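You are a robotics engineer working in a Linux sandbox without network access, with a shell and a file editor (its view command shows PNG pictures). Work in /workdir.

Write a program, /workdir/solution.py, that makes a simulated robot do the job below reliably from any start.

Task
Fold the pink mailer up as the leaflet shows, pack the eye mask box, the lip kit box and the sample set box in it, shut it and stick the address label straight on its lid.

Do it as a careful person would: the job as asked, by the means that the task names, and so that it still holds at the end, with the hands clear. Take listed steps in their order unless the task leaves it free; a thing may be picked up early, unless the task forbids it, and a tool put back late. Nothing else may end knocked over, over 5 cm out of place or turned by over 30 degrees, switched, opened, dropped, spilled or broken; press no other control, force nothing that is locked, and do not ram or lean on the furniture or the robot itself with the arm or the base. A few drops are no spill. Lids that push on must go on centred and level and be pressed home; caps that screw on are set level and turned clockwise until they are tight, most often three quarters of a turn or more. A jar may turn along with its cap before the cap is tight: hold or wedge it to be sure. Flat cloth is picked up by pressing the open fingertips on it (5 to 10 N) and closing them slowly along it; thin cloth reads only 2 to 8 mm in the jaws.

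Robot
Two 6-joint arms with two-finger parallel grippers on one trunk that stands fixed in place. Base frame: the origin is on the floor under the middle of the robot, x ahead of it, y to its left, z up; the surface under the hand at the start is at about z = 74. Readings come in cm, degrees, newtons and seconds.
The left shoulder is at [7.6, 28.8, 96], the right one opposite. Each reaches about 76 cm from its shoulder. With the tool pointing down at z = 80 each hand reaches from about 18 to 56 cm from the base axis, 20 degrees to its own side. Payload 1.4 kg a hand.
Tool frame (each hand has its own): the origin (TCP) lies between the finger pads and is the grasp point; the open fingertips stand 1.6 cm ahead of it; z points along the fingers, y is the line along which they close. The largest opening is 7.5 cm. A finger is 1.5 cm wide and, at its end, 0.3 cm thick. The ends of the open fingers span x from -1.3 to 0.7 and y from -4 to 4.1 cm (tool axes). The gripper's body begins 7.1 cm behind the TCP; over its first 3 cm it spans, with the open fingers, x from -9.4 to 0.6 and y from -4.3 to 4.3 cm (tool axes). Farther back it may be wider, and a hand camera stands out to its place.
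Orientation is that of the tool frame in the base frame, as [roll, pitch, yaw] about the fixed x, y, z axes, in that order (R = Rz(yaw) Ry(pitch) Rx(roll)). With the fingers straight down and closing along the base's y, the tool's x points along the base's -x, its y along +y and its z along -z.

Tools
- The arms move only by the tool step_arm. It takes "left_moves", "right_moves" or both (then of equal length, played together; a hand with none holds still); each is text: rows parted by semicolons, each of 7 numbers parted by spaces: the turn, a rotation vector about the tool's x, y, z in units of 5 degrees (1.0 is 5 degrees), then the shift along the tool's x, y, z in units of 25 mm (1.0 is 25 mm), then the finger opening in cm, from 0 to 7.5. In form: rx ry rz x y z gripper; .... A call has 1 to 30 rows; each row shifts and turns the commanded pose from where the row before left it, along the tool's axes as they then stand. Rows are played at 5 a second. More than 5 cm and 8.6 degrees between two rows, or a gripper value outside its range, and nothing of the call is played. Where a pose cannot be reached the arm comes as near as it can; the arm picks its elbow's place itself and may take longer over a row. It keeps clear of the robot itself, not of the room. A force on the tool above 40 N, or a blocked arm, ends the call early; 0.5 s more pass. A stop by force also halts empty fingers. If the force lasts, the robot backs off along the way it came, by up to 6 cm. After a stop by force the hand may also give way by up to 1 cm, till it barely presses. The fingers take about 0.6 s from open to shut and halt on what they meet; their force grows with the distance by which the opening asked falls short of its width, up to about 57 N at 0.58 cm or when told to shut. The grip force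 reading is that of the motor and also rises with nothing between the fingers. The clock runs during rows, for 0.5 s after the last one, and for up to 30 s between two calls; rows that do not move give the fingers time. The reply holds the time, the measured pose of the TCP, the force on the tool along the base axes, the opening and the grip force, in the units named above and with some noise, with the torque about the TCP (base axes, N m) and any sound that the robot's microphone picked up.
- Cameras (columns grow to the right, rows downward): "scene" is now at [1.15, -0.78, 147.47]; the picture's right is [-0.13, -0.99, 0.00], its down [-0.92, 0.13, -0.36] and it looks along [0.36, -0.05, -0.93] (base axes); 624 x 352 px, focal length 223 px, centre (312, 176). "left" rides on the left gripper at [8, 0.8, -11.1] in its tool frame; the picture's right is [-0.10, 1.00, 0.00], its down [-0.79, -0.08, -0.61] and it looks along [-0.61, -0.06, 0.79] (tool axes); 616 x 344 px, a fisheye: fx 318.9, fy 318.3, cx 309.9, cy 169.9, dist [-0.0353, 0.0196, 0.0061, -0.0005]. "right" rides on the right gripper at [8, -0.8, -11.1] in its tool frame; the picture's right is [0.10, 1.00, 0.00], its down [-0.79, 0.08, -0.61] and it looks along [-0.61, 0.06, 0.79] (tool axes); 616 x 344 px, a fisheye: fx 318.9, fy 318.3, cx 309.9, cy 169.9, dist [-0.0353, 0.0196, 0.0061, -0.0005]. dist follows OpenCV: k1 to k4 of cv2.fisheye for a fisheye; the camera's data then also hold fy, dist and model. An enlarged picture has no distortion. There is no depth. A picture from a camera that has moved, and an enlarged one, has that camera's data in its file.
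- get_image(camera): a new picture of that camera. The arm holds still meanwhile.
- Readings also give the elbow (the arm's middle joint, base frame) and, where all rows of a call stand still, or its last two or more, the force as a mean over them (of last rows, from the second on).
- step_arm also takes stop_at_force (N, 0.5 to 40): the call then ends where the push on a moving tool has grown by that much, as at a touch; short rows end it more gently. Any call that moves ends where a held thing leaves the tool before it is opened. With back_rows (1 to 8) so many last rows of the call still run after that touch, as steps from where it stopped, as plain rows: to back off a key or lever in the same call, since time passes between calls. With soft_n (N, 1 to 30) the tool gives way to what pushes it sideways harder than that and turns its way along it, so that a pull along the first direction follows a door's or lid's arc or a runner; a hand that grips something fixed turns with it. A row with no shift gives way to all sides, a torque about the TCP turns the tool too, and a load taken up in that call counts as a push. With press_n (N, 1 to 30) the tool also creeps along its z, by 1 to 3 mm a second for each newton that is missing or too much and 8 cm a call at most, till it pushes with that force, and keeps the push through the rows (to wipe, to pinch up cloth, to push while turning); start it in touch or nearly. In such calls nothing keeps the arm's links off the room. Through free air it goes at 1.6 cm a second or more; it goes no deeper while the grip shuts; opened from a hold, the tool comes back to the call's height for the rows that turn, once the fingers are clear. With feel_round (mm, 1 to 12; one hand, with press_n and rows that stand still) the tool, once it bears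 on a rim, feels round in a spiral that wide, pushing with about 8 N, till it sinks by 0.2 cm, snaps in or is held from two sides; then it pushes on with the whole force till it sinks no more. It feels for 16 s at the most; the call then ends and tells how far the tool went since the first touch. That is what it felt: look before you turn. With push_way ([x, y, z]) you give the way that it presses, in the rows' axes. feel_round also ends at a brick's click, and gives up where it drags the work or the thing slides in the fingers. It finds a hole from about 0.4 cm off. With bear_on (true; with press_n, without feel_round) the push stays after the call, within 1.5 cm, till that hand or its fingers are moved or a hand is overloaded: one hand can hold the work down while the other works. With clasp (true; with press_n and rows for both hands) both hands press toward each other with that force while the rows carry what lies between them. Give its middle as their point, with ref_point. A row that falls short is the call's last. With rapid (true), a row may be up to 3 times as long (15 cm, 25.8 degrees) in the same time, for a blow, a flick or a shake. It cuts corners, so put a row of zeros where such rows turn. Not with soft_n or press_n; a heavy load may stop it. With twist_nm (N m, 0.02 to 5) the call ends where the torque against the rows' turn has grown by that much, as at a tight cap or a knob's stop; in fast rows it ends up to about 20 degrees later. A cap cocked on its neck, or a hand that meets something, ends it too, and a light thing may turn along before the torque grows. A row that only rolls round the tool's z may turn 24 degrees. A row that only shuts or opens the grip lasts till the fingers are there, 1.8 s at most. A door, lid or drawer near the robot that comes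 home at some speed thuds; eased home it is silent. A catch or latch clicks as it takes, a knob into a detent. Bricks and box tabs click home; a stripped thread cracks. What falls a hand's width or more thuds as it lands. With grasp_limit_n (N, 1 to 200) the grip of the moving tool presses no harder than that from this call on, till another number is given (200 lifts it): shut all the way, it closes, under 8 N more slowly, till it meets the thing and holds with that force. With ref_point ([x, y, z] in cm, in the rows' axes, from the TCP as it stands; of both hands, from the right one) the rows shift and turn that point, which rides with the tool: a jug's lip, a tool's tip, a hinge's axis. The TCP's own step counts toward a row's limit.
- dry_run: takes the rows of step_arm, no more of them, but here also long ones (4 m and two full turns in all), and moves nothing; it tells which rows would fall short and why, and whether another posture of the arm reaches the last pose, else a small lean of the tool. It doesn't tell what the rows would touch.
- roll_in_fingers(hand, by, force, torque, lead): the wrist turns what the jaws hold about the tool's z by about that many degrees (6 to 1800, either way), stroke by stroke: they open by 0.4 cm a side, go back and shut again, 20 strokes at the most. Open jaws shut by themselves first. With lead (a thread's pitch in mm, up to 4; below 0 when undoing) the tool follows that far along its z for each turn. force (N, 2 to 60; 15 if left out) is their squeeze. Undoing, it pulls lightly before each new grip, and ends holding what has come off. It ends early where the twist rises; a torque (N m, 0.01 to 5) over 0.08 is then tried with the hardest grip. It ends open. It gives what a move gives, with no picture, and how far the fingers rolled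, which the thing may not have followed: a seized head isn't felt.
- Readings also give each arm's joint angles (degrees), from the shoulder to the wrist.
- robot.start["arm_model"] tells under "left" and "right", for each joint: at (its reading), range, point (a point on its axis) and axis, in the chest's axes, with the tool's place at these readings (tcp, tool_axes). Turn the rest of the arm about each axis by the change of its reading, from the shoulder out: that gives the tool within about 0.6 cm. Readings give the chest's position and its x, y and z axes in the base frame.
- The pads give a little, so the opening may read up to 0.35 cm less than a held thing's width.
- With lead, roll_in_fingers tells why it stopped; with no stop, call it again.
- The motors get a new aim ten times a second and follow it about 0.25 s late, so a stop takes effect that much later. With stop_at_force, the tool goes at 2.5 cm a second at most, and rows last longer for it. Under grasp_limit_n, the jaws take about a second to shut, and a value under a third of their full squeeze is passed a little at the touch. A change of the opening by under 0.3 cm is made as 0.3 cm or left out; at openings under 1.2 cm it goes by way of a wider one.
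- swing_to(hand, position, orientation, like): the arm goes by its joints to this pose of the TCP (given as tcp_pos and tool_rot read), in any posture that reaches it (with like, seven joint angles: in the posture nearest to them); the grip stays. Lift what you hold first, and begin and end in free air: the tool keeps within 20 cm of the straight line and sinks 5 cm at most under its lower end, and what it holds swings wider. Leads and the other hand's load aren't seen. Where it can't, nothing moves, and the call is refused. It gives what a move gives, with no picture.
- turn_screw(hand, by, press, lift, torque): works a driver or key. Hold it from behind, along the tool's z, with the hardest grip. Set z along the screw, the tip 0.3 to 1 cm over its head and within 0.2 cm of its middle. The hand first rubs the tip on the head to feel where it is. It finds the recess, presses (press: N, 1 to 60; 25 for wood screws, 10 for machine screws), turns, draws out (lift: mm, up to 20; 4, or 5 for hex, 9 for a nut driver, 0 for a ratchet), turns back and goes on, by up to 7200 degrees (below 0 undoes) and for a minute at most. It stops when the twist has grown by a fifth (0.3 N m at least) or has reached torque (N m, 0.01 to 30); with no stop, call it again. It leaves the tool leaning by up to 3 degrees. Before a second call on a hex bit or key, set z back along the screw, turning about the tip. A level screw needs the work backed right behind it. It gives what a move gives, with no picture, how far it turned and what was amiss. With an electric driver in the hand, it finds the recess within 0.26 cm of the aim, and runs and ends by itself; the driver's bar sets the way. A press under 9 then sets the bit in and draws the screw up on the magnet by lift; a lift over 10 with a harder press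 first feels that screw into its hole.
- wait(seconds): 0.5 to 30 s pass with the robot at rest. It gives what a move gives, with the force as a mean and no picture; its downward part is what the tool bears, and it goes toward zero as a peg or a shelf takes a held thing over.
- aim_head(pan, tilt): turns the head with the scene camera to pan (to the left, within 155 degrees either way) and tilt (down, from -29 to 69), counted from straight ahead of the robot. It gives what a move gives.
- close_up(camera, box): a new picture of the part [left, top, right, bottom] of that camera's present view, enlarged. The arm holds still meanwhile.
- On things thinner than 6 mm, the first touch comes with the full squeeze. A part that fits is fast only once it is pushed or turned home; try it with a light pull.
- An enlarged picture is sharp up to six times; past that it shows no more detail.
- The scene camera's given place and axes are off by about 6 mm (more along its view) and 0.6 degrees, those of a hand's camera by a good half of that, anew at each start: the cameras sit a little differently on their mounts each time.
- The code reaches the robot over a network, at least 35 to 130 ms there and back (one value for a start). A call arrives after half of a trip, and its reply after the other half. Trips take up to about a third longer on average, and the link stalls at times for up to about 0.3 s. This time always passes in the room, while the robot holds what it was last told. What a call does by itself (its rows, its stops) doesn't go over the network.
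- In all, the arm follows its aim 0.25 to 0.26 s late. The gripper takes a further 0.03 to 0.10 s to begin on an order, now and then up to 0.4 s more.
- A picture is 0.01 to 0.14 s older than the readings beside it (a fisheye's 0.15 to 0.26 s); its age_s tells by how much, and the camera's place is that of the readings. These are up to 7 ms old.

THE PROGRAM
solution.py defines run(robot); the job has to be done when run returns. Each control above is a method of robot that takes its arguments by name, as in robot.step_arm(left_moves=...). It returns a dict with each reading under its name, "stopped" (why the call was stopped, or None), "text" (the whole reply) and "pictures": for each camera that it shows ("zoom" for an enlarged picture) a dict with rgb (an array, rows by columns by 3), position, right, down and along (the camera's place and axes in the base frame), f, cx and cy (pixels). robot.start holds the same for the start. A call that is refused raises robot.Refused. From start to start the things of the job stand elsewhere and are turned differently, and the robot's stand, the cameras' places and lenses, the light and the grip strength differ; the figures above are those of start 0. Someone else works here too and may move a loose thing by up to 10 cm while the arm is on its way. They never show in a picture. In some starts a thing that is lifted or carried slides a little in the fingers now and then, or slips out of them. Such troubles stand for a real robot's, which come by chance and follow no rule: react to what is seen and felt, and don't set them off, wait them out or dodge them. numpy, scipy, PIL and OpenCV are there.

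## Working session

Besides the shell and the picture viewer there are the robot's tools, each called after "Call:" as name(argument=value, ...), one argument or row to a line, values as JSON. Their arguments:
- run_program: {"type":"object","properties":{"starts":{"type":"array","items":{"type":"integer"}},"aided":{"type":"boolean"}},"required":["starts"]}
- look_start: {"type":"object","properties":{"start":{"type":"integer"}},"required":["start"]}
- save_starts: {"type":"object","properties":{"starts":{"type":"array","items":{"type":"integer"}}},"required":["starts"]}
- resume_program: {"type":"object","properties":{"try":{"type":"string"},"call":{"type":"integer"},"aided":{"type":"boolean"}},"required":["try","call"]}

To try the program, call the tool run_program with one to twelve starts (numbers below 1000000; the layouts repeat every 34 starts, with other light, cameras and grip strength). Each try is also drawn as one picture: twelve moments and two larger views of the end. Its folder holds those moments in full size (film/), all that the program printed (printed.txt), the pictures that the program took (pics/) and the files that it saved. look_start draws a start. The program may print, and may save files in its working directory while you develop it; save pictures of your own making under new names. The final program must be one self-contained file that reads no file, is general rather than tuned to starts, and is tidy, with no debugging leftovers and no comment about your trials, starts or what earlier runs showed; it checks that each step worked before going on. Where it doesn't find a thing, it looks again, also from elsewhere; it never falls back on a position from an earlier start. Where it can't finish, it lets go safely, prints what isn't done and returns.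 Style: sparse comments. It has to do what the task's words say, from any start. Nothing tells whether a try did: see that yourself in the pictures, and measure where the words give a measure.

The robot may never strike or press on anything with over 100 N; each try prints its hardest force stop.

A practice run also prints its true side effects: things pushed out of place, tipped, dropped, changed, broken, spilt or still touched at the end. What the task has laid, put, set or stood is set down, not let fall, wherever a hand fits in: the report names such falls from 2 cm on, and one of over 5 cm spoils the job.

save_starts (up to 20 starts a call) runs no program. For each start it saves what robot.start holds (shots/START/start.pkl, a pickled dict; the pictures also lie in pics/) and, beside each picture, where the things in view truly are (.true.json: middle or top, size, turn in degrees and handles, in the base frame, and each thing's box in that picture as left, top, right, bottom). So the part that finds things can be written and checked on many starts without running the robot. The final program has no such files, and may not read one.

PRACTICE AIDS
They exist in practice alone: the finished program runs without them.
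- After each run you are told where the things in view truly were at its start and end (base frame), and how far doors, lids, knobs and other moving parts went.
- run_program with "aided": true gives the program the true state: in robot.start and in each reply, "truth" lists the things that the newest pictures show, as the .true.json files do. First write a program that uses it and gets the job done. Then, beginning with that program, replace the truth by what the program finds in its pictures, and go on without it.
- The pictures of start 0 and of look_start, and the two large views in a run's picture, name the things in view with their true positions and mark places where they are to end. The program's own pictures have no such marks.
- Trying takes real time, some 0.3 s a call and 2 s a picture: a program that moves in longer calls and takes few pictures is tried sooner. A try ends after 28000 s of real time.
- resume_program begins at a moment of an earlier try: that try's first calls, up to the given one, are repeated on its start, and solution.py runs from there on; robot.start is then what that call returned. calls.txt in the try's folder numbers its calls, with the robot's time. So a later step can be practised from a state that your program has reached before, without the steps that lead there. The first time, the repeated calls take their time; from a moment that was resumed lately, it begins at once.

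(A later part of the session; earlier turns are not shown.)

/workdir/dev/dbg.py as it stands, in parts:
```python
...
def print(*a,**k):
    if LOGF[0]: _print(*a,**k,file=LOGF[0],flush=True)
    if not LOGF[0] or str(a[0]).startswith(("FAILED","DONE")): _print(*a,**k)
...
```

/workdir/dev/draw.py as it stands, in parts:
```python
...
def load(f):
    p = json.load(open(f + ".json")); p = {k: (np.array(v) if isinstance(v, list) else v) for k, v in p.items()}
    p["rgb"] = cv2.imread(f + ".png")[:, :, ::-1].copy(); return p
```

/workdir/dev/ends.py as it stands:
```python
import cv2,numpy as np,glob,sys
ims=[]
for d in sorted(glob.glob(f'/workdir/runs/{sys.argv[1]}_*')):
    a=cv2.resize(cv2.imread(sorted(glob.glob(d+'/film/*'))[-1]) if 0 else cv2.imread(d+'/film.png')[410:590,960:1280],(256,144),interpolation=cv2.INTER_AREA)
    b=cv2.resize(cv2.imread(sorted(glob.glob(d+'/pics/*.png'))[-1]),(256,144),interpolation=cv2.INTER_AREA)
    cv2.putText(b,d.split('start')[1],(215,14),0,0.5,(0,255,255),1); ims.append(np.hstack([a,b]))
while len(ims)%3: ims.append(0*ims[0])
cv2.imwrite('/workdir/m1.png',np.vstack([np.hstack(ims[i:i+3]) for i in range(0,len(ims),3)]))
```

```bash
cd /workdir && python dev/ends.py 137 && python -c "
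from PIL import Image; print(Image.open('m1.png').size)"
```

```text
(1536, 576)
```

View /workdir/m1.png

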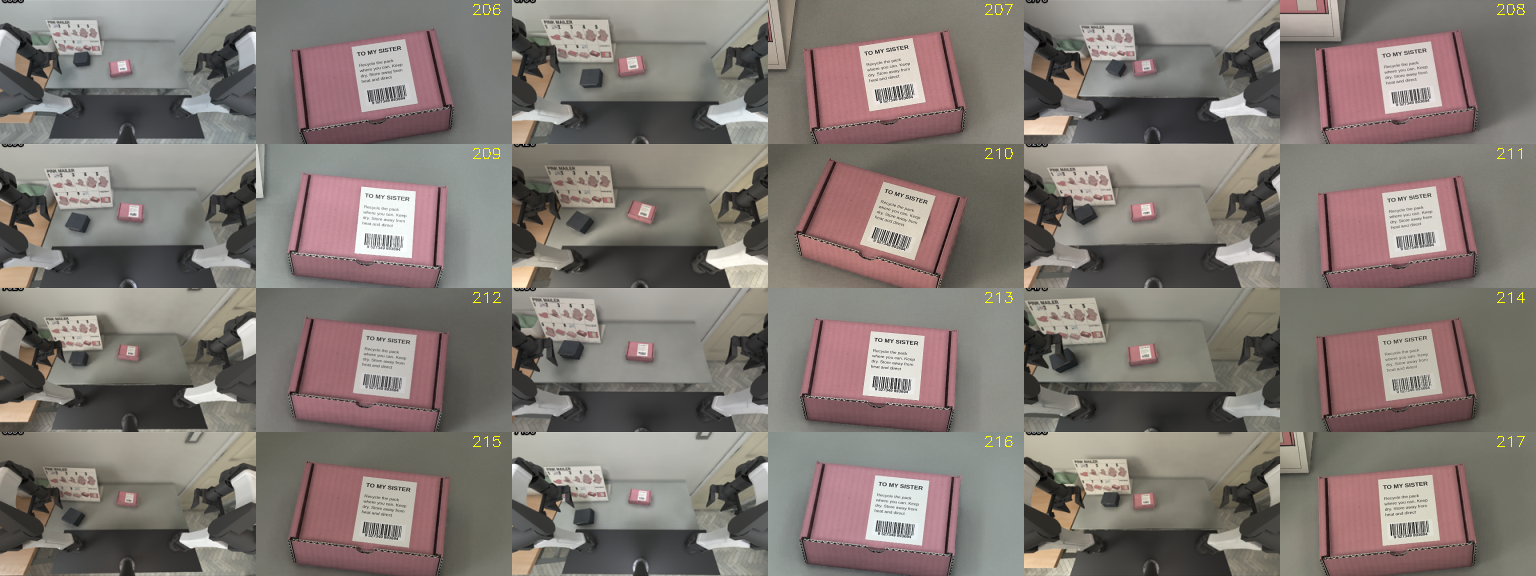

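```bash
cd /workdir && cp solution.py dev/final_137.py && rm -rf dev/src_137 && cp -r src dev/src_137
```

```text
(no output)
```

Call:
run_program(
  starts=[218,219,220,221,222,223,224,225,226,227,228],
)

```text
start 218: the program ran to its end; ended at 630 s after 285 calls; force stops 0; side effects: none; picture: runs/138_start218/film.png
truly, at the start (base frame, cm): pink mailer middle [36.2, 5.7, 74.1], turned -109.0 degrees; eye mask box middle [32.4, -28.8, 74.8], turned -92.0 degrees; pink mailer inside top [36.6, 5.6, 74.3], turned -109.0 degrees; lip kit box middle [55.9, -35.5, 74.8], turned -119.0 degrees; sample set box middle [47.4, -22.1, 74.8], turned 94.0 degrees; address label middle [45.2, 46.8, 81.5], turned -76.0 degrees; pink mailer right inner wall middle [29.7, -12.6, 74.1], turned to 0.0 degrees (shut 90.0, open 0.0); pink mailer right wall top middle [30.9, -9.3, 74.1], turned to 0.0 degrees (shut 90.0, open 0.0); pink mailer right back ear middle [40.7, -8.2, 74.1], turned to 0.0 degrees (shut 90.0, open 0.0); pink mailer right outer wall middle [32.0, -6.1, 74.1], turned to -0.0 degrees (shut 90.0, open 0.0); pink mailer front wall middle [27.7, 8.7, 74.1], turned to 0.0 degrees (shut 90.0, open 0.0); pink mailer right lid wing middle [49.7, -10.2, 74.1], turned to 0.0 degrees (shut 90.0, open 0.0); pink mailer right front ear middle [23.9, -2.3, 74.1], turned to -0.0 degrees (shut 90.0, open 0.0); pink mailer left front ear middle [31.6, 19.7, 74.1], turned to -0.0 degrees (shut 90.0, open 0.0); pink mailer back wall middle [44.7, 2.7, 74.1], turned to -0.0 degrees (shut 90.0, open 0.0); pink mailer left outer wall middle [40.3, 17.5, 74.1], turned to -0.0 degrees (shut 90.0, open 0.0)
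truly, at the end (base frame, cm): pink mailer middle [43.8, 7.0, 74.1], turned -83.0 degrees; address label middle [44.1, 5.1, 80.4], turned -83.0 degrees; label feeder middle [48.7, 47.6, 77.7], turned -76.0 degrees; pink mailer left wall top middle [42.7, 16.0, 80.5], turned to 83.1 degrees (shut 90.0, open 0.0); pink mailer left front ear middle [39.4, 15.5, 77.2], turned to 89.6 degrees (shut 90.0, open 0.0); pink mailer left outer wall middle [42.6, 16.3, 77.3], turned to 89.6 degrees (shut 90.0, open 0.0); pink mailer left inner wall middle [42.7, 15.6, 77.4], turned to 96.2 degrees (shut 90.0, open 0.0); pink mailer left lid wing middle [42.9, 14.6, 77.9], turned to 103.1 degrees (shut 90.0, open 0.0)
truly, parts that move: pink mailer right inner wall turns from 90 (shut) to 0 (open) degrees: 0 at the start, 0 to 105.4 on the way, 98.3 at the end; pink mailer right wall top turns from 90 (shut) to 0 (open) degrees: 0 at the start, 0 to 98.6 on the way, 81 at the end; pink mailer right back ear turns from 90 (shut) to 0 (open) degrees: 0 at the start, -1.4 to 149.4 on the way, 89.5 at the end; pink mailer right outer wall turns from 90 (shut) to 0 (open) degrees: -0 at the start, -0 to 90.4 on the way, 89.6 at the end; pink mailer front wall turns from 90 (shut) to 0 (open) degrees: 0 at the start, 0 to 90 on the way, 89.4 at the end; pink mailer right lid wing turns from 90 (shut) to 0 (open) degrees: 0 at the start, -14.8 to 172 on the way, 103.3 at the end; pink mailer right front ear turns from 90 (shut) to 0 (open) degrees: -0 at the start, -0 to 172 on the way, 89.5 at the end; pink mailer left front ear turns from 90 (shut) to 0 (open) degrees: -0 at the start, -0 to 167.3 on the way, 89.6 at the end
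The mailer is folded, packed, shut and labelled.

start 219: the program ran to its end; ended at 643 s after 283 calls; force stops 0; side effects: none; picture: runs/138_start219/film.png
truly, at the start (base frame, cm): pink mailer middle [35.6, 5.3, 74.1], turned -76.0 degrees; eye mask box middle [36.7, -26.2, 74.8], turned -53.0 degrees; pink mailer inside top [36.0, 5.4, 74.3], turned -76.0 degrees; lip kit box middle [51.4, -26.2, 74.8], turned 109.0 degrees; sample set box middle [55.5, -15.7, 74.8], turned 99.0 degrees; address label middle [33.4, 37.5, 81.5], turned -75.0 degrees; pink mailer left outer wall middle [32.7, 17.5, 74.1], turned to -0.0 degrees (shut 90.0, open 0.0); pink mailer left front ear middle [24.2, 14.5, 74.1], turned to -0.0 degrees (shut 90.0, open 0.0); pink mailer right inner wall middle [40.2, -13.6, 74.1], turned to 0.0 degrees (shut 90.0, open 0.0); pink mailer left wall top middle [31.8, 20.8, 74.1], turned to 0.0 degrees (shut 90.0, open 0.0); pink mailer front wall middle [26.9, 3.2, 74.1], turned to 0.0 degrees (shut 90.0, open 0.0); pink mailer right wall top middle [39.4, -10.2, 74.1], turned to 0.0 degrees (shut 90.0, open 0.0); pink mailer left inner wall middle [31.0, 24.2, 74.1], turned to 0.0 degrees (shut 90.0, open 0.0); pink mailer left back ear middle [41.5, 18.7, 74.1], turned to 0.0 degrees (shut 90.0, open 0.0); pink mailer right front ear middle [29.7, -8.1, 74.1], turned to -0.0 degrees (shut 90.0, open 0.0); pink mailer right outer wall middle [38.6, -6.8, 74.1], turned to -0.0 degrees (shut 90.0, open 0.0)
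truly, at the end (base frame, cm): pink mailer middle [43.4, 6.1, 74.1], turned -82.0 degrees; address label middle [43.6, 3.9, 80.4], turned -81.0 degrees; label feeder middle [36.8, 38.4, 77.7], turned -75.0 degrees; pink mailer left wall top middle [42.2, 15.0, 80.5], turned to 81.6 degrees (shut 90.0, open 0.0); pink mailer left front ear middle [38.9, 14.5, 77.2], turned to 89.7 degrees (shut 90.0, open 0.0); pink mailer left outer wall middle [42.1, 15.3, 77.3], turned to 89.6 degrees (shut 90.0, open 0.0); pink mailer left inner wall middle [42.2, 14.6, 77.5], turned to 97.7 degrees (shut 90.0, open 0.0); pink mailer left lid wing middle [42.4, 13.7, 77.9], turned to 103.1 degrees (shut 90.0, open 0.0); mailer leaflet middle [65.0, 45.2, 87.3], turned -90.0 degrees
truly, parts that move: pink mailer left outer wall turns from 90 (shut) to 0 (open) degrees: -0 at the start, -0 to 90.6 on the way, 89.6 at the end; pink mailer left front ear turns from 90 (shut) to 0 (open) degrees: -0 at the start, -0 to 166.4 on the way, 89.7 at the end; pink mailer right inner wall turns from 90 (shut) to 0 (open) degrees: 0 at the start, 0 to 108 on the way, 98.5 at the end; pink mailer left wall top turns from 90 (shut) to 0 (open) degrees: 0 at the start, 0 to 98.5 on the way, 81.6 at the end; pink mailer front wall turns from 90 (shut) to 0 (open) degrees: 0 at the start, 0 to 89.5 on the way, 89.4 at the end; pink mailer right wall top turns from 90 (shut) to 0 (open) degrees: 0 at the start, 0 to 99.3 on the way, 80.8 at the end; pink mailer left inner wall turns from 90 (shut) to 0 (open) degrees: 0 at the start, 0 to 105.9 on the way, 97.7 at the end; pink mailer left back ear turns from 90 (shut) to 0 (open) degrees: 0 at the start, -1.1 to 166.2 on the way, 89.5 at the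 end
The mailer is folded, packed, shut and labelled.

start 220: the program ran to its end; ended at 655 s after 290 calls; force stops 0; side effects: none; picture: runs/138_start220/film.png
truly, at the start (base frame, cm): pink mailer middle [38.5, 1.8, 74.1], turned -108.0 degrees; eye mask box middle [42.0, -28.5, 74.8], turned 6.0 degrees; pink mailer inside top [38.8, 1.6, 74.3], turned -108.0 degrees; lip kit box middle [43.9, -38.6, 74.8], turned -135.0 degrees; sample set box middle [62.3, -21.2, 74.8], turned -142.0 degrees; address label middle [33.3, 36.9, 81.5], turned -114.0 degrees; pink mailer right inner wall middle [32.3, -16.7, 74.1], turned to 0.0 degrees (shut 90.0, open 0.0); pink mailer right wall top middle [33.4, -13.4, 74.1], turned to 0.0 degrees (shut 90.0, open 0.0); pink mailer right outer wall middle [34.5, -10.1, 74.1], turned to -0.0 degrees (shut 90.0, open 0.0); pink mailer right back ear middle [43.2, -12.1, 74.1], turned to 0.0 degrees (shut 90.0, open 0.0); pink mailer front wall middle [29.9, 4.6, 74.1], turned to 0.0 degrees (shut 90.0, open 0.0); pink mailer right front ear middle [26.3, -6.5, 74.1], turned to -0.0 degrees (shut 90.0, open 0.0); pink mailer left front ear middle [33.7, 15.6, 74.1], turned to -0.0 degrees (shut 90.0, open 0.0); pink mailer right lid wing middle [52.2, -13.9, 74.1], turned to 0.0 degrees (shut 90.0, open 0.0); pink mailer left outer wall middle [42.4, 13.6, 74.1], turned to -0.0 degrees (shut 90.0, open 0.0); pink mailer left wall top middle [43.5, 16.9, 74.1], turned to 0.0 degrees (shut 90.0, open 0.0)
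truly, at the end (base frame, cm): pink mailer middle [47.3, 0.9, 74.1], turned -98.0 degrees; address label middle [47.2, -1.0, 80.4], turned -97.0 degrees; label feeder middle [36.6, 35.5, 77.7], turned -114.0 degrees; pink mailer right wall top middle [46.1, -8.0, 80.5], turned to 80.7 degrees (shut 90.0, open 0.0); pink mailer right front ear middle [42.8, -7.5, 77.2], turned to 89.7 degrees (shut 90.0, open 0.0)
truly, parts that move: pink mailer right inner wall turns from 90 (shut) to 0 (open) degrees: 0 at the start, 0 to 105.4 on the way, 98.6 at the end; pink mailer right wall top turns from 90 (shut) to 0 (open) degrees: 0 at the start, 0 to 99.5 on the way, 80.7 at the end; pink mailer right outer wall turns from 90 (shut) to 0 (open) degrees: -0 at the start, -5 to 90.4 on the way, 89.6 at the end; pink mailer right back ear turns from 90 (shut) to 0 (open) degrees: 0 at the start, -0.1 to 161.9 on the way, 89.9 at the end; pink mailer front wall turns from 90 (shut) to 0 (open) degrees: 0 at the start, 0 to 89.6 on the way, 89.4 at the end; pink mailer right front ear turns from 90 (shut) to 0 (open) degrees: -0 at the start, -0 to 172 on the way, 89.7 at the end; pink mailer left front ear turns from 90 (shut) to 0 (open) degrees: -0 at the start, -0 to 147.7 on the way, 89.5 at the end; pink mailer right lid wing turns from 90 (shut) to 0 (open) degrees: 0 at the start, -26.3 to 172 on the way, 103.1 at the end
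The mailer is folded, packed, shut and labelled.

start 221: the program ran to its end; ended at 767 s after 358 calls; force stops 0; side effects: none; picture: runs/138_start221/film.png
truly, at the start (base frame, cm): pink mailer middle [41.2, 6.6, 74.1], turned -66.0 degrees; eye mask box middle [37.4, -18.9, 74.8], turned 92.0 degrees; pink mailer inside top [41.6, 6.7, 74.3], turned -66.0 degrees; lip kit box middle [61.9, -13.1, 74.8], turned -64.0 degrees; sample set box middle [59.2, -24.2, 74.8], turned 10.0 degrees; address label middle [39.7, 45.8, 81.5], turned -56.0 degrees; pink mailer right front ear middle [37.7, -7.6, 74.1], turned to -0.0 degrees (shut 90.0, open 0.0); pink mailer left front ear middle [28.4, 13.6, 74.1], turned to -0.0 degrees (shut 90.0, open 0.0); pink mailer left outer wall middle [36.2, 18.0, 74.1], turned to -0.0 degrees (shut 90.0, open 0.0); pink mailer left wall top middle [34.8, 21.2, 74.1], turned to 0.0 degrees (shut 90.0, open 0.0); pink mailer left inner wall middle [33.4, 24.4, 74.1], turned to 0.0 degrees (shut 90.0, open 0.0); pink mailer front wall middle [33.0, 3.0, 74.1], turned to 0.0 degrees (shut 90.0, open 0.0); pink mailer right outer wall middle [46.2, -4.9, 74.1], turned to -0.0 degrees (shut 90.0, open 0.0); pink mailer right wall top middle [47.6, -8.1, 74.1], turned to 0.0 degrees (shut 90.0, open 0.0); pink mailer left back ear middle [44.7, 20.8, 74.1], turned to 0.0 degrees (shut 90.0, open 0.0); pink mailer right inner wall middle [49.0, -11.2, 74.1], turned to 0.0 degrees (shut 90.0, open 0.0)
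truly, at the end (base frame, cm): pink mailer middle [42.3, 6.4, 74.1], turned -82.0 degrees; address label middle [42.7, 4.7, 80.4], turned -82.0 degrees; label feeder middle [42.7, 47.8, 77.7], turned -56.0 degrees; pink mailer left wall top middle [41.1, 15.3, 80.5], turned to 84.5 degrees (shut 90.0, open 0.0); pink mailer left front ear middle [37.9, 14.9, 77.2], turned to 89.5 degrees (shut 90.0, open 0.0); pink mailer left outer wall middle [41.1, 15.6, 77.3], turned to 89.6 degrees (shut 90.0, open 0.0); pink mailer left inner wall middle [41.2, 14.9, 77.4], turned to 94.8 degrees (shut 90.0, open 0.0); pink mailer left lid wing middle [41.4, 14.0, 77.9], turned to 103.1 degrees (shut 90.0, open 0.0)
truly, parts that move: pink mailer right front ear turns from 90 (shut) to 0 (open) degrees: -0 at the start, -0 to 172 on the way, 89.5 at the end; pink mailer left front ear turns from 90 (shut) to 0 (open) degrees: -0 at the start, -0 to 168.4 on the way, 89.5 at the end; pink mailer left outer wall turns from 90 (shut) to 0 (open) degrees: -0 at the start, -0 to 90.6 on the way, 89.6 at the end; pink mailer left wall top turns from 90 (shut) to 0 (open) degrees: 0 at the start, 0 to 98.7 on the way, 84.5 at the end; pink mailer left inner wall turns from 90 (shut) to 0 (open) degrees: 0 at the start, 0 to 108.3 on the way, 94.8 at the end; pink mailer front wall turns from 90 (shut) to 0 (open) degrees: 0 at the start, 0 to 89.9 on the way, 89.4 at the end; pink mailer right outer wall turns from 90 (shut) to 0 (open) degrees: -0 at the start, -1.4 to 90.4 on the way, 89.6 at the end; pink mailer right wall top turns from 90 (shut) to 0 (open) degrees: 0 at the start, 0 to 99.4 on the way, 80.8 at the end
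The mailer is folded, packed, shut and labelled.

start 222: the program ran to its end; ended at 631 s after 299 calls; force stops 0; side effects: none; picture: runs/138_start222/film.png
truly, at the start (base frame, cm): pink mailer middle [34.5, -5.0, 74.1], turned -96.0 degrees; eye mask box middle [49.4, -32.0, 74.8], turned 175.0 degrees; pink mailer inside top [34.9, -5.0, 74.3], turned -96.0 degrees; lip kit box middle [35.8, -50.4, 74.8], turned 131.0 degrees; sample set box middle [28.0, -38.1, 74.8], turned 145.0 degrees; address label middle [29.2, 32.2, 81.5], turned -53.0 degrees; pink mailer front wall middle [25.5, -4.1, 74.1], turned to 0.0 degrees (shut 90.0, open 0.0); pink mailer right inner wall middle [32.6, -24.3, 74.1], turned to 0.0 degrees (shut 90.0, open 0.0); pink mailer left front ear middle [26.7, 7.4, 74.1], turned to -0.0 degrees (shut 90.0, open 0.0); pink mailer right wall top middle [32.9, -20.9, 74.1], turned to 0.0 degrees (shut 90.0, open 0.0); pink mailer left outer wall middle [35.7, 7.5, 74.1], turned to -0.0 degrees (shut 90.0, open 0.0); pink mailer right front ear middle [24.5, -15.7, 74.1], turned to -0.0 degrees (shut 90.0, open 0.0); pink mailer right outer wall middle [33.3, -17.4, 74.1], turned to -0.0 degrees (shut 90.0, open 0.0); pink mailer left wall top middle [36.0, 10.9, 74.1], turned to 0.0 degrees (shut 90.0, open 0.0); pink mailer back wall middle [43.5, -5.9, 74.1], turned to -0.0 degrees (shut 90.0, open 0.0); pink mailer left inner wall middle [36.3, 14.3, 74.1], turned to 0.0 degrees (shut 90.0, open 0.0)
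truly, at the end (base frame, cm): pink mailer middle [42.7, 6.1, 74.1], turned -80.0 degrees; address label middle [43.1, 4.2, 80.4], turned -80.0 degrees; label feeder middle [32.0, 34.3, 77.7], turned -53.0 degrees; mailer leaflet middle [56.5, 35.1, 87.3], turned -78.0 degrees; pink mailer left wall top middle [41.1, 15.0, 80.5], turned to 84.7 degrees (shut 90.0, open 0.0); pink mailer left outer wall middle [41.0, 15.3, 77.3], turned to 89.6 degrees (shut 90.0, open 0.0); pink mailer left inner wall middle [41.2, 14.6, 77.4], turned to 94.6 degrees (shut 90.0, open 0.0); pink mailer left lid wing middle [41.4, 13.7, 77.9], turned to 103.1 degrees (shut 90.0, open 0.0)
truly, parts that move: pink mailer front wall turns from 90 (shut) to 0 (open) degrees: 0 at the start, 0 to 89.5 on the way, 89.4 at the end; pink mailer right inner wall turns from 90 (shut) to 0 (open) degrees: 0 at the start, 0 to 111.1 on the way, 96.3 at the end; pink mailer left front ear turns from 90 (shut) to 0 (open) degrees: -0 at the start, -0 to 166 on the way, 89.7 at the end; pink mailer right wall top turns from 90 (shut) to 0 (open) degrees: 0 at the start, 0 to 99 on the way, 83 at the end; pink mailer left outer wall turns from 90 (shut) to 0 (open) degrees: -0 at the start, -0 to 90.5 on the way, 89.6 at the end; pink mailer right front ear turns from 90 (shut) to 0 (open) degrees: -0 at the start, -0 to 172 on the way, 89.5 at the end; pink mailer right outer wall turns from 90 (shut) to 0 (open) degrees: -0 at the start, -2.4 to 90.5 on the way, 89.6 at the end; pink mailer left wall top turns from 90 (shut) to 0 (open) degrees: 0 at the start, 0 to 98.4 on the way, 84.7 at the end
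The mailer is folded, packed, shut and labelled.

start 223: the program ran to its end; ended at 645 s after 283 calls; force stops 0; side effects: none; picture: runs/138_start223/film.png
truly, at the start (base frame, cm): pink mailer middle [42.2, 10.4, 74.1], turned -98.0 degrees; eye mask box middle [54.5, -14.1, 74.8], turned 94.0 degrees; pink mailer inside top [42.6, 10.3, 74.3], turned -98.0 degrees; lip kit box middle [43.0, -39.4, 74.8], turned 141.0 degrees; sample set box middle [35.2, -22.7, 74.8], turned -170.0 degrees; address label middle [39.0, 46.6, 81.5], turned -83.0 degrees; pink mailer front wall middle [33.3, 11.7, 74.1], turned to 0.0 degrees (shut 90.0, open 0.0); pink mailer right inner wall middle [39.4, -8.8, 74.1], turned to 0.0 degrees (shut 90.0, open 0.0); pink mailer left front ear middle [35.1, 23.2, 74.1], turned to -0.0 degrees (shut 90.0, open 0.0); pink mailer right wall top middle [39.9, -5.5, 74.1], turned to 0.0 degrees (shut 90.0, open 0.0); pink mailer right front ear middle [31.7, 0.2, 74.1], turned to -0.0 degrees (shut 90.0, open 0.0); pink mailer right outer wall middle [40.4, -2.0, 74.1], turned to -0.0 degrees (shut 90.0, open 0.0); pink mailer left outer wall middle [44.1, 22.7, 74.1], turned to -0.0 degrees (shut 90.0, open 0.0); pink mailer left wall top middle [44.6, 26.2, 74.1], turned to 0.0 degrees (shut 90.0, open 0.0); pink mailer right back ear middle [49.3, -2.5, 74.1], turned to 0.0 degrees (shut 90.0, open 0.0); pink mailer back wall middle [51.2, 9.0, 74.1], turned to -0.0 degrees (shut 90.0, open 0.0)
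truly, at the end (base frame, cm): pink mailer middle [43.3, 5.9, 74.1], turned -79.0 degrees; address label middle [43.8, 3.9, 80.4], turned -78.0 degrees; label feeder middle [42.5, 47.0, 77.7], turned -83.0 degrees; pink mailer left wall top middle [41.5, 14.7, 80.5], turned to 84.7 degrees (shut 90.0, open 0.0); pink mailer left outer wall middle [41.5, 15.0, 77.3], turned to 89.6 degrees (shut 90.0, open 0.0); pink mailer left inner wall middle [41.6, 14.3, 77.4], turned to 94.6 degrees (shut 90.0, open 0.0); mailer leaflet middle [61.1, 45.1, 87.3], turned -92.0 degrees; pink mailer left lid wing middle [41.9, 13.4, 77.9], turned to 103.1 degrees (shut 90.0, open 0.0)
truly, parts that move: pink mailer front wall turns from 90 (shut) to 0 (open) degrees: 0 at the start, 0 to 89.5 on the way, 89.4 at the end; pink mailer right inner wall turns from 90 (shut) to 0 (open) degrees: 0 at the start, 0 to 106.3 on the way, 99.1 at the end; pink mailer left front ear turns from 90 (shut) to 0 (open) degrees: -0 at the start, -0 to 157.4 on the way, 89.5 at the end; pink mailer right wall top turns from 90 (shut) to 0 (open) degrees: 0 at the start, 0 to 99.2 on the way, 80.1 at the end; pink mailer right front ear turns from 90 (shut) to 0 (open) degrees: -0 at the start, -0 to 172 on the way, 89.5 at the end; pink mailer right outer wall turns from 90 (shut) to 0 (open) degrees: -0 at the start, -5 to 90.4 on the way, 89.6 at the end; pink mailer left outer wall turns from 90 (shut) to 0 (open) degrees: -0 at the start, -0 to 90.4 on the way, 89.6 at the end; pink mailer left wall top turns from 90 (shut) to 0 (open) degrees: 0 at the start, 0 to 98.6 on the way, 84.7 at the end
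The mailer is folded, packed, shut and labelled.

start 224: the program ran to its end; ended at 614 s after 279 calls; force stops 0; side effects: none; picture: runs/138_start224/film.png
truly, at the start (base frame, cm): pink mailer middle [41.3, 9.6, 74.1], turned -104.0 degrees; eye mask box middle [49.4, -19.9, 74.8], turned -33.0 degrees; pink mailer inside top [41.7, 9.5, 74.3], turned -104.0 degrees; lip kit box middle [38.2, -42.9, 74.8], turned -147.0 degrees; sample set box middle [53.9, -28.7, 74.8], turned 179.0 degrees; address label middle [47.1, 39.1, 81.5], turned -87.0 degrees; pink mailer right inner wall middle [36.6, -9.2, 74.1], turned to 0.0 degrees (shut 90.0, open 0.0); pink mailer right wall top middle [37.4, -5.9, 74.1], turned to 0.0 degrees (shut 90.0, open 0.0); pink mailer right outer wall middle [38.3, -2.5, 74.1], turned to -0.0 degrees (shut 90.0, open 0.0); pink mailer right front ear middle [29.8, 0.5, 74.1], turned to -0.0 degrees (shut 90.0, open 0.0); label feeder middle [50.6, 39.2, 77.7], turned -87.0 degrees; pink mailer right back ear middle [47.1, -3.8, 74.1], turned to 0.0 degrees (shut 90.0, open 0.0); pink mailer left front ear middle [35.5, 23.1, 74.1], turned to -0.0 degrees (shut 90.0, open 0.0); pink mailer left inner wall middle [46.0, 28.5, 74.1], turned to 0.0 degrees (shut 90.0, open 0.0); pink mailer left wall top middle [45.2, 25.1, 74.1], turned to 0.0 degrees (shut 90.0, open 0.0); pink mailer front wall middle [32.6, 11.8, 74.1], turned to 0.0 degrees (shut 90.0, open 0.0)
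truly, at the end (base frame, cm): pink mailer middle [43.7, 6.2, 74.1], turned -79.0 degrees; address label middle [44.2, 4.8, 80.4], turned -78.0 degrees; label feeder middle [50.6, 39.2, 77.7], turned -87.0 degrees; pink mailer left wall top middle [42.0, 15.1, 80.5], turned to 83.0 degrees (shut 90.0, open 0.0); pink mailer left outer wall middle [42.0, 15.4, 77.3], turned to 89.6 degrees (shut 90.0, open 0.0); pink mailer left inner wall middle [42.1, 14.7, 77.4], turned to 96.3 degrees (shut 90.0, open 0.0); pink mailer left lid wing middle [42.4, 13.8, 77.9], turned to 103.1 degrees (shut 90.0, open 0.0)
truly, parts that move: pink mailer right inner wall turns from 90 (shut) to 0 (open) degrees: 0 at the start, 0 to 106.8 on the way, 98.4 at the end; pink mailer right wall top turns from 90 (shut) to 0 (open) degrees: 0 at the start, 0 to 99.1 on the way, 80.9 at the end; pink mailer right outer wall turns from 90 (shut) to 0 (open) degrees: -0 at the start, -2.1 to 90.4 on the way, 89.6 at the end; pink mailer right front ear turns from 90 (shut) to 0 (open) degrees: -0 at the start, -0 to 172 on the way, 89.5 at the end; pink mailer right back ear turns from 90 (shut) to 0 (open) degrees: 0 at the start, -0.3 to 158.1 on the way, 89.5 at the end; pink mailer left front ear turns from 90 (shut) to 0 (open) degrees: -0 at the start, -0 to 155.5 on the way, 89.5 at the end; pink mailer left inner wall turns from 90 (shut) to 0 (open) degrees: 0 at the start, 0 to 106.6 on the way, 96.3 at the end; pink mailer left wall top turns from 90 (shut) to 0 (open) degrees: 0 at the start, 0 to 98.3 on the way, 83 at the end
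The mailer is folded, packed, shut and labelled.

start 225: the program ran to its end; ended at 663 s after 288 calls; force stops 0; side effects: none; picture: runs/138_start225/film.png
truly, at the start (base frame, cm): pink mailer middle [40.5, -7.6, 74.1], turned -91.0 degrees; eye mask box middle [44.8, -42.8, 74.8], turned -47.0 degrees; pink mailer inside top [40.9, -7.6, 74.3], turned -91.0 degrees; lip kit box middle [52.1, -28.2, 74.8], turned -44.0 degrees; sample set box middle [62.6, -27.4, 74.8], turned -10.0 degrees; address label middle [47.4, 30.6, 81.5], turned -76.0 degrees; pink mailer left front ear middle [31.9, 4.2, 74.1], turned to -0.0 degrees (shut 90.0, open 0.0); pink mailer right inner wall middle [40.0, -27.0, 74.1], turned to 0.0 degrees (shut 90.0, open 0.0); pink mailer right wall top middle [40.1, -23.6, 74.1], turned to 0.0 degrees (shut 90.0, open 0.0); pink mailer right front ear middle [31.3, -19.0, 74.1], turned to -0.0 degrees (shut 90.0, open 0.0); pink mailer right outer wall middle [40.2, -20.1, 74.1], turned to -0.0 degrees (shut 90.0, open 0.0); pink mailer left outer wall middle [40.8, 4.9, 74.1], turned to -0.0 degrees (shut 90.0, open 0.0); pink mailer left wall top middle [40.9, 8.4, 74.1], turned to 0.0 degrees (shut 90.0, open 0.0); pink mailer front wall middle [31.5, -7.4, 74.1], turned to -0.0 degrees (shut 90.0, open 0.0); pink mailer left inner wall middle [41.0, 11.8, 74.1], turned to 0.0 degrees (shut 90.0, open 0.0); pink mailer right back ear middle [49.1, -19.5, 74.1], turned to 0.0 degrees (shut 90.0, open 0.0)
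truly, at the end (base frame, cm): pink mailer middle [43.5, 6.8, 74.1], turned -82.0 degrees; address label middle [43.8, 5.1, 80.4], turned -82.0 degrees; label feeder middle [50.9, 31.5, 77.7], turned -76.0 degrees; pink mailer left wall top middle [42.2, 15.7, 80.5], turned to 82.1 degrees (shut 90.0, open 0.0); pink mailer left front ear middle [38.9, 15.2, 77.2], turned to 89.5 degrees (shut 90.0, open 0.0); pink mailer left outer wall middle [42.1, 16.0, 77.3], turned to 89.6 degrees (shut 90.0, open 0.0); pink mailer left inner wall middle [42.2, 15.3, 77.4], turned to 97.2 degrees (shut 90.0, open 0.0); pink mailer left lid wing middle [42.5, 14.4, 77.9], turned to 103.1 degrees (shut 90.0, open 0.0)
truly, parts that move: pink mailer left front ear turns from 90 (shut) to 0 (open) degrees: -0 at the start, -0 to 143.3 on the way, 89.5 at the end; pink mailer right inner wall turns from 90 (shut) to 0 (open) degrees: 0 at the start, -0.1 to 109.5 on the way, 98.4 at the end; pink mailer right wall top turns from 90 (shut) to 0 (open) degrees: 0 at the start, 0 to 99 on the way, 80.9 at the end; pink mailer right front ear turns from 90 (shut) to 0 (open) degrees: -0 at the start, -0 to 171.9 on the way, 89.5 at the end; pink mailer right outer wall turns from 90 (shut) to 0 (open) degrees: -0 at the start, -0.4 to 90.4 on the way, 89.6 at the end; pink mailer left outer wall turns from 90 (shut) to 0 (open) degrees: -0 at the start, -0 to 90.4 on the way, 89.6 at the end; pink mailer left wall top turns from 90 (shut) to 0 (open) degrees: 0 at the start, 0 to 99.1 on the way, 82.1 at the end; pink mailer front wall turns from 90 (shut) to 0 (open) degrees: -0 at the start, -0 to 90.5 on the way, 89.4 at the end
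The mailer is folded, packed, shut and labelled.

start 226: the program ran to its end; ended at 651 s after 291 calls; force stops 0; side effects: none; picture: runs/138_start226/film.png
truly, at the start (base frame, cm): pink mailer middle [35.6, 2.3, 74.1], turned -107.0 degrees; eye mask box middle [25.6, -27.9, 74.8], turned -86.0 degrees; pink mailer inside top [36.0, 2.2, 74.3], turned -107.0 degrees; lip kit box middle [37.1, -46.8, 74.8], turned 174.0 degrees; sample set box middle [37.1, -33.9, 74.8], turned 27.0 degrees; address label middle [40.7, 33.0, 81.5], turned -60.0 degrees; pink mailer front wall middle [26.9, 4.9, 74.1], turned to 0.0 degrees (shut 90.0, open 0.0); pink mailer right front ear middle [23.7, -6.3, 74.1], turned to -0.0 degrees (shut 90.0, open 0.0); pink mailer left front ear middle [30.3, 16.0, 74.1], turned to -0.0 degrees (shut 90.0, open 0.0); pink mailer right outer wall middle [32.0, -9.6, 74.1], turned to -0.0 degrees (shut 90.0, open 0.0); pink mailer left outer wall middle [39.1, 14.3, 74.1], turned to -0.0 degrees (shut 90.0, open 0.0); pink mailer back wall middle [44.3, -0.2, 74.1], turned to -0.0 degrees (shut 90.0, open 0.0); pink mailer right wall top middle [31.0, -13.0, 74.1], turned to 0.0 degrees (shut 90.0, open 0.0); pink mailer left wall top middle [40.1, 17.7, 74.1], turned to 0.0 degrees (shut 90.0, open 0.0); pink mailer right back ear middle [40.8, -11.3, 74.1], turned to 0.0 degrees (shut 90.0, open 0.0); pink mailer right inner wall middle [30.0, -16.3, 74.1], turned to 0.0 degrees (shut 90.0, open 0.0)
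truly, at the end (base frame, cm): pink mailer middle [43.3, 6.7, 74.1], turned -79.0 degrees; address label middle [43.6, 4.9, 80.4], turned -79.0 degrees; label feeder middle [43.7, 34.8, 77.7], turned -60.0 degrees; pink mailer left wall top middle [41.6, 15.6, 80.5], turned to 82.4 degrees (shut 90.0, open 0.0); pink mailer left outer wall middle [41.5, 15.9, 77.3], turned to 89.6 degrees (shut 90.0, open 0.0); pink mailer left inner wall middle [41.6, 15.2, 77.4], turned to 96.9 degrees (shut 90.0, open 0.0); pink mailer left lid wing middle [41.9, 14.3, 77.9], turned to 103.1 degrees (shut 90.0, open 0.0); mailer leaflet middle [63.4, 36.2, 87.3], turned -90.0 degrees; pink mailer lid middle [43.4, 6.7, 80.2], turned to 91.5 degrees (shut 90.0, open 0.0)
truly, parts that move: pink mailer front wall turns from 90 (shut) to 0 (open) degrees: 0 at the start, 0 to 89.6 on the way, 89.4 at the end; pink mailer right front ear turns from 90 (shut) to 0 (open) degrees: -0 at the start, -0 to 172 on the way, 89.5 at the end; pink mailer left front ear turns from 90 (shut) to 0 (open) degrees: -0 at the start, -0 to 166.4 on the way, 89.7 at the end; pink mailer right outer wall turns from 90 (shut) to 0 (open) degrees: -0 at the start, -2.2 to 90.4 on the way, 89.6 at the end; pink mailer left outer wall turns from 90 (shut) to 0 (open) degrees: -0 at the start, -0 to 90.7 on the way, 89.6 at the end; pink mailer back wall turns from 90 (shut) to 0 (open) degrees: -0 at the start, -1.2 to 136.8 on the way, 90.8 at the end; pink mailer right wall top turns from 90 (shut) to 0 (open) degrees: 0 at the start, 0 to 99.2 on the way, 81.1 at the end; pink mailer left wall top turns from 90 (shut) to 0 (open) degrees: 0 at the start, 0 to 98 on the way, 82.4 at the end
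The mailer is folded, packed, shut and labelled.

start 227: the program ran to its end; ended at 661 s after 295 calls; force stops 0; side effects: none; picture: runs/138_start227/film.png
truly, at the start (base frame, cm): pink mailer middle [39.8, 2.9, 74.1], turned -83.0 degrees; eye mask box middle [34.3, -30.7, 74.8], turned -110.0 degrees; pink mailer inside top [40.2, 3.0, 74.3], turned -83.0 degrees; lip kit box middle [35.4, -44.8, 74.8], turned -157.0 degrees; sample set box middle [49.4, -29.1, 74.8], turned 48.0 degrees; address label middle [29.6, 33.4, 81.5], turned -54.0 degrees; pink mailer front wall middle [30.8, 1.8, 74.1], turned to 0.0 degrees (shut 90.0, open 0.0); pink mailer left front ear middle [29.4, 13.3, 74.1], turned to -0.0 degrees (shut 90.0, open 0.0); pink mailer right front ear middle [32.4, -9.7, 74.1], turned to -0.0 degrees (shut 90.0, open 0.0); pink mailer right inner wall middle [42.2, -16.3, 74.1], turned to 0.0 degrees (shut 90.0, open 0.0); pink mailer left outer wall middle [38.2, 15.3, 74.1], turned to -0.0 degrees (shut 90.0, open 0.0); pink mailer right wall top middle [41.8, -12.9, 74.1], turned to 0.0 degrees (shut 90.0, open 0.0); pink mailer left wall top middle [37.7, 18.8, 74.1], turned to 0.0 degrees (shut 90.0, open 0.0); pink mailer right outer wall middle [41.4, -9.5, 74.1], turned to -0.0 degrees (shut 90.0, open 0.0); pink mailer left inner wall middle [37.3, 22.2, 74.1], turned to 0.0 degrees (shut 90.0, open 0.0); pink mailer back wall middle [48.8, 4.1, 74.1], turned to -0.0 degrees (shut 90.0, open 0.0)
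truly, at the end (base frame, cm): pink mailer middle [43.3, 6.5, 74.1], turned -81.0 degrees; address label middle [43.8, 4.9, 80.4], turned -81.0 degrees; label feeder middle [32.5, 35.5, 77.7], turned -54.0 degrees; mailer leaflet middle [58.1, 40.0, 87.3], turned -88.0 degrees; pink mailer left wall top middle [41.9, 15.4, 80.5], turned to 82.1 degrees (shut 90.0, open 0.0); pink mailer left outer wall middle [41.9, 15.7, 77.3], turned to 89.6 degrees (shut 90.0, open 0.0); pink mailer left inner wall middle [42.0, 15.0, 77.4], turned to 97.2 degrees (shut 90.0, open 0.0); pink mailer left lid wing middle [42.2, 14.1, 77.9], turned to 103.1 degrees (shut 90.0, open 0.0)
truly, parts that move: pink mailer front wall turns from 90 (shut) to 0 (open) degrees: 0 at the start, 0 to 89.5 on the way, 89.4 at the end; pink mailer left front ear turns from 90 (shut) to 0 (open) degrees: -0 at the start, -0 to 153.5 on the way, 89.5 at the end; pink mailer right front ear turns from 90 (shut) to 0 (open) degrees: -0 at the start, -0 to 172 on the way, 89.5 at the end; pink mailer right inner wall turns from 90 (shut) to 0 (open) degrees: 0 at the start, 0 to 102.2 on the way, 98.6 at the end; pink mailer left outer wall turns from 90 (shut) to 0 (open) degrees: -0 at the start, -0 to 90.4 on the way, 89.6 at the end; pink mailer right wall top turns from 90 (shut) to 0 (open) degrees: 0 at the start, 0 to 99.3 on the way, 80.6 at the end; pink mailer left wall top turns from 90 (shut) to 0 (open) degrees: 0 at the start, 0 to 99.1 on the way, 82.1 at the end; pink mailer right outer wall turns from 90 (shut) to 0 (open) degrees: -0 at the start, -2.9 to 90.4 on the way, 89.6 at the end
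The mailer is folded, packed, shut and labelled.

start 228: the program ran to its end; ended at 615 s after 284 calls; force stops 0; side effects: none; picture: runs/138_start228/film.png
truly, at the start (base frame, cm): pink mailer middle [34.4, 8.7, 74.1], turned -120.0 degrees; eye mask box middle [35.3, -23.8, 74.8], turned 118.0 degrees; pink mailer inside top [34.8, 8.5, 74.3], turned -120.0 degrees; lip kit box middle [30.0, -38.0, 74.8], turned 23.0 degrees; sample set box middle [54.1, -21.3, 74.8], turned 42.0 degrees; address label middle [34.2, 49.8, 81.5], turned -67.0 degrees; pink mailer right inner wall middle [24.8, -8.2, 74.1], turned to 0.0 degrees (shut 90.0, open 0.0); pink mailer right back ear middle [36.4, -5.8, 74.1], turned to 0.0 degrees (shut 90.0, open 0.0); pink mailer right wall top middle [26.5, -5.2, 74.1], turned to 0.0 degrees (shut 90.0, open 0.0); pink mailer right outer wall middle [28.2, -2.2, 74.1], turned to -0.0 degrees (shut 90.0, open 0.0); pink mailer front wall middle [26.6, 13.1, 74.1], turned to 0.0 degrees (shut 90.0, open 0.0); pink mailer right front ear middle [20.9, 3.0, 74.1], turned to -0.0 degrees (shut 90.0, open 0.0); pink mailer right lid wing middle [44.9, -9.4, 74.1], turned to 0.0 degrees (shut 90.0, open 0.0); pink mailer left front ear middle [32.4, 23.2, 74.1], turned to -0.0 degrees (shut 90.0, open 0.0); pink mailer back wall middle [42.3, 4.2, 74.1], turned to -0.0 degrees (shut 90.0, open 0.0); pink mailer left outer wall middle [40.6, 19.5, 74.1], turned to -0.0 degrees (shut 90.0, open 0.0)
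truly, at the end (base frame, cm): pink mailer middle [43.1, 7.2, 74.1], turned -77.0 degrees; address label middle [43.7, 5.5, 80.4], turned -76.0 degrees; label feeder middle [37.4, 51.2, 77.7], turned -67.0 degrees; pink mailer left wall top middle [41.1, 16.0, 80.5], turned to 83.8 degrees (shut 90.0, open 0.0); pink mailer left outer wall middle [41.0, 16.3, 77.3], turned to 89.6 degrees (shut 90.0, open 0.0); pink mailer left inner wall middle [41.2, 15.6, 77.4], turned to 95.5 degrees (shut 90.0, open 0.0); pink mailer left lid wing middle [41.5, 14.7, 77.9], turned to 103.0 degrees (shut 90.0, open 0.0); mailer leaflet middle [61.0, 51.7, 87.3], turned -88.0 degrees
truly, parts that move: pink mailer right inner wall turns from 90 (shut) to 0 (open) degrees: 0 at the start, 0 to 100.6 on the way, 98.7 at the end; pink mailer right back ear turns from 90 (shut) to 0 (open) degrees: 0 at the start, -0.5 to 158.5 on the way, 89.5 at the end; pink mailer right wall top turns from 90 (shut) to 0 (open) degrees: 0 at the start, 0 to 99.1 on the way, 80.6 at the end; pink mailer right outer wall turns from 90 (shut) to 0 (open) degrees: -0 at the start, -1.6 to 90.4 on the way, 89.6 at the end; pink mailer front wall turns from 90 (shut) to 0 (open) degrees: 0 at the start, 0 to 89.5 on the way, 89.4 at the end; pink mailer right front ear turns from 90 (shut) to 0 (open) degrees: -0 at the start, -0 to 172 on the way, 89.5 at the end; pink mailer right lid wing turns from 90 (shut) to 0 (open) degrees: 0 at the start, -18.6 to 172 on the way, 103.3 at the end; pink mailer left front ear turns from 90 (shut) to 0 (open) degrees: -0 at the start, -0 to 169.1 on the way, 89.8 at the end
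The mailer is folded, packed, shut and labelled.
```

```bash
cd /workdir && python dev/ends.py 138
```

```text
(no output)
```

View /workdir/m1.png

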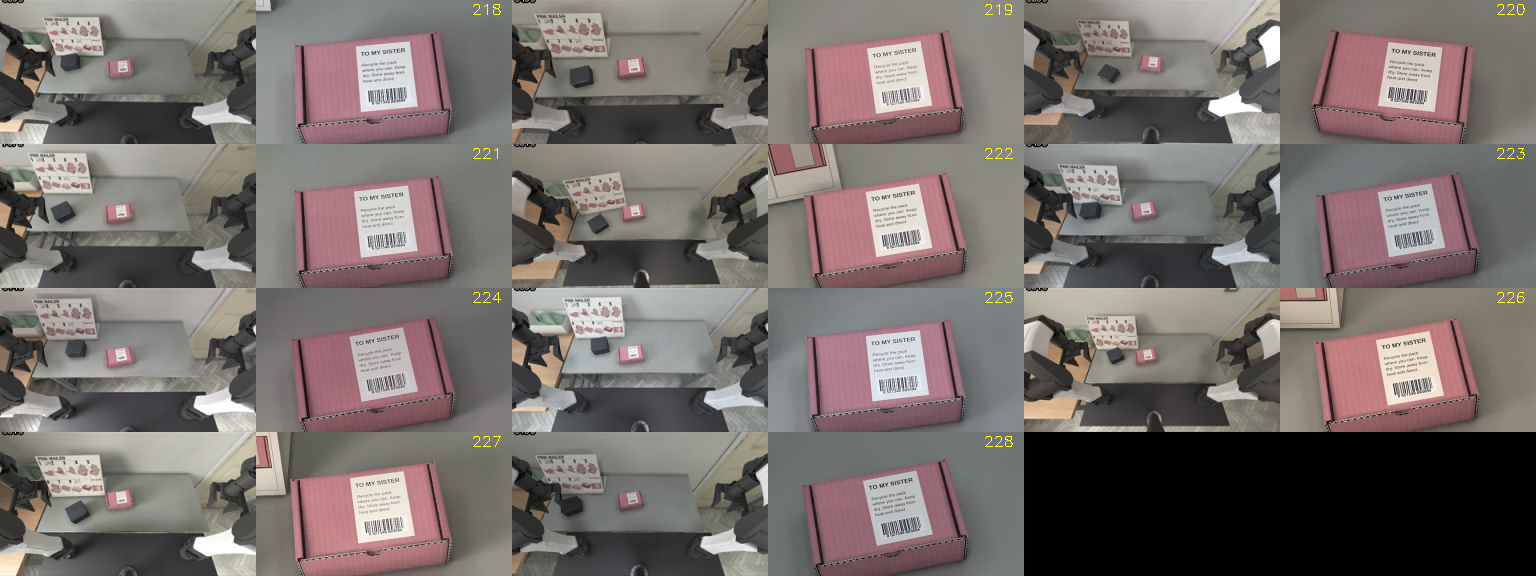

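```bash
cd /workdir && python - <<'P'
import glob,json,os
for d in sorted(glob.glob('shots/*'),key=lambda s:int(s.split('/')[1])):
    n=int(d.split('/')[1])
    if n>=34: continue
    out={}
    for f in glob.glob(d+'/**/*.true.json',recursive=True):
        j=json.load(open(f))
        items=j if isinstance(j,list) else j.get('things',j)
        for t in (items if isinstance(items,list) else [dict(v,name=k) for k,v in items.items() if isinstance(v,dict)]):
            if t.get('name') in('mailer leaflet','label feeder'):
                out[t['name']]={k:v for k,v in t.items() if k in('middle','turn','turned','turn_deg','yaw')}
    print([s for s in range(206,240) if s%34==n],out)
P
```

```text
[238] {}
[239] {}
[206] {}
[207] {}
[208] {'label feeder': {'yaw': -111.0}, 'mailer leaflet': {'yaw': -90.0}}
[209] {}
[210] {}
[211] {}
[212] {}
[213] {}
[214] {}
[215] {}
[216] {}
[217] {'label feeder': {'yaw': -91.0}, 'mailer leaflet': {'yaw': -89.0}}
[218] {}
[219] {}
[220] {}
[221] {}
[222] {}
[223] {}
[224] {'label feeder': {'yaw': -87.0}}
[225] {}
[226] {}
[227] {}
[228] {}
[229] {}
[230] {}
[231] {}
[232] {}
[233] {}
[234] {}
[235] {}
[236] {}
[237] {}
```

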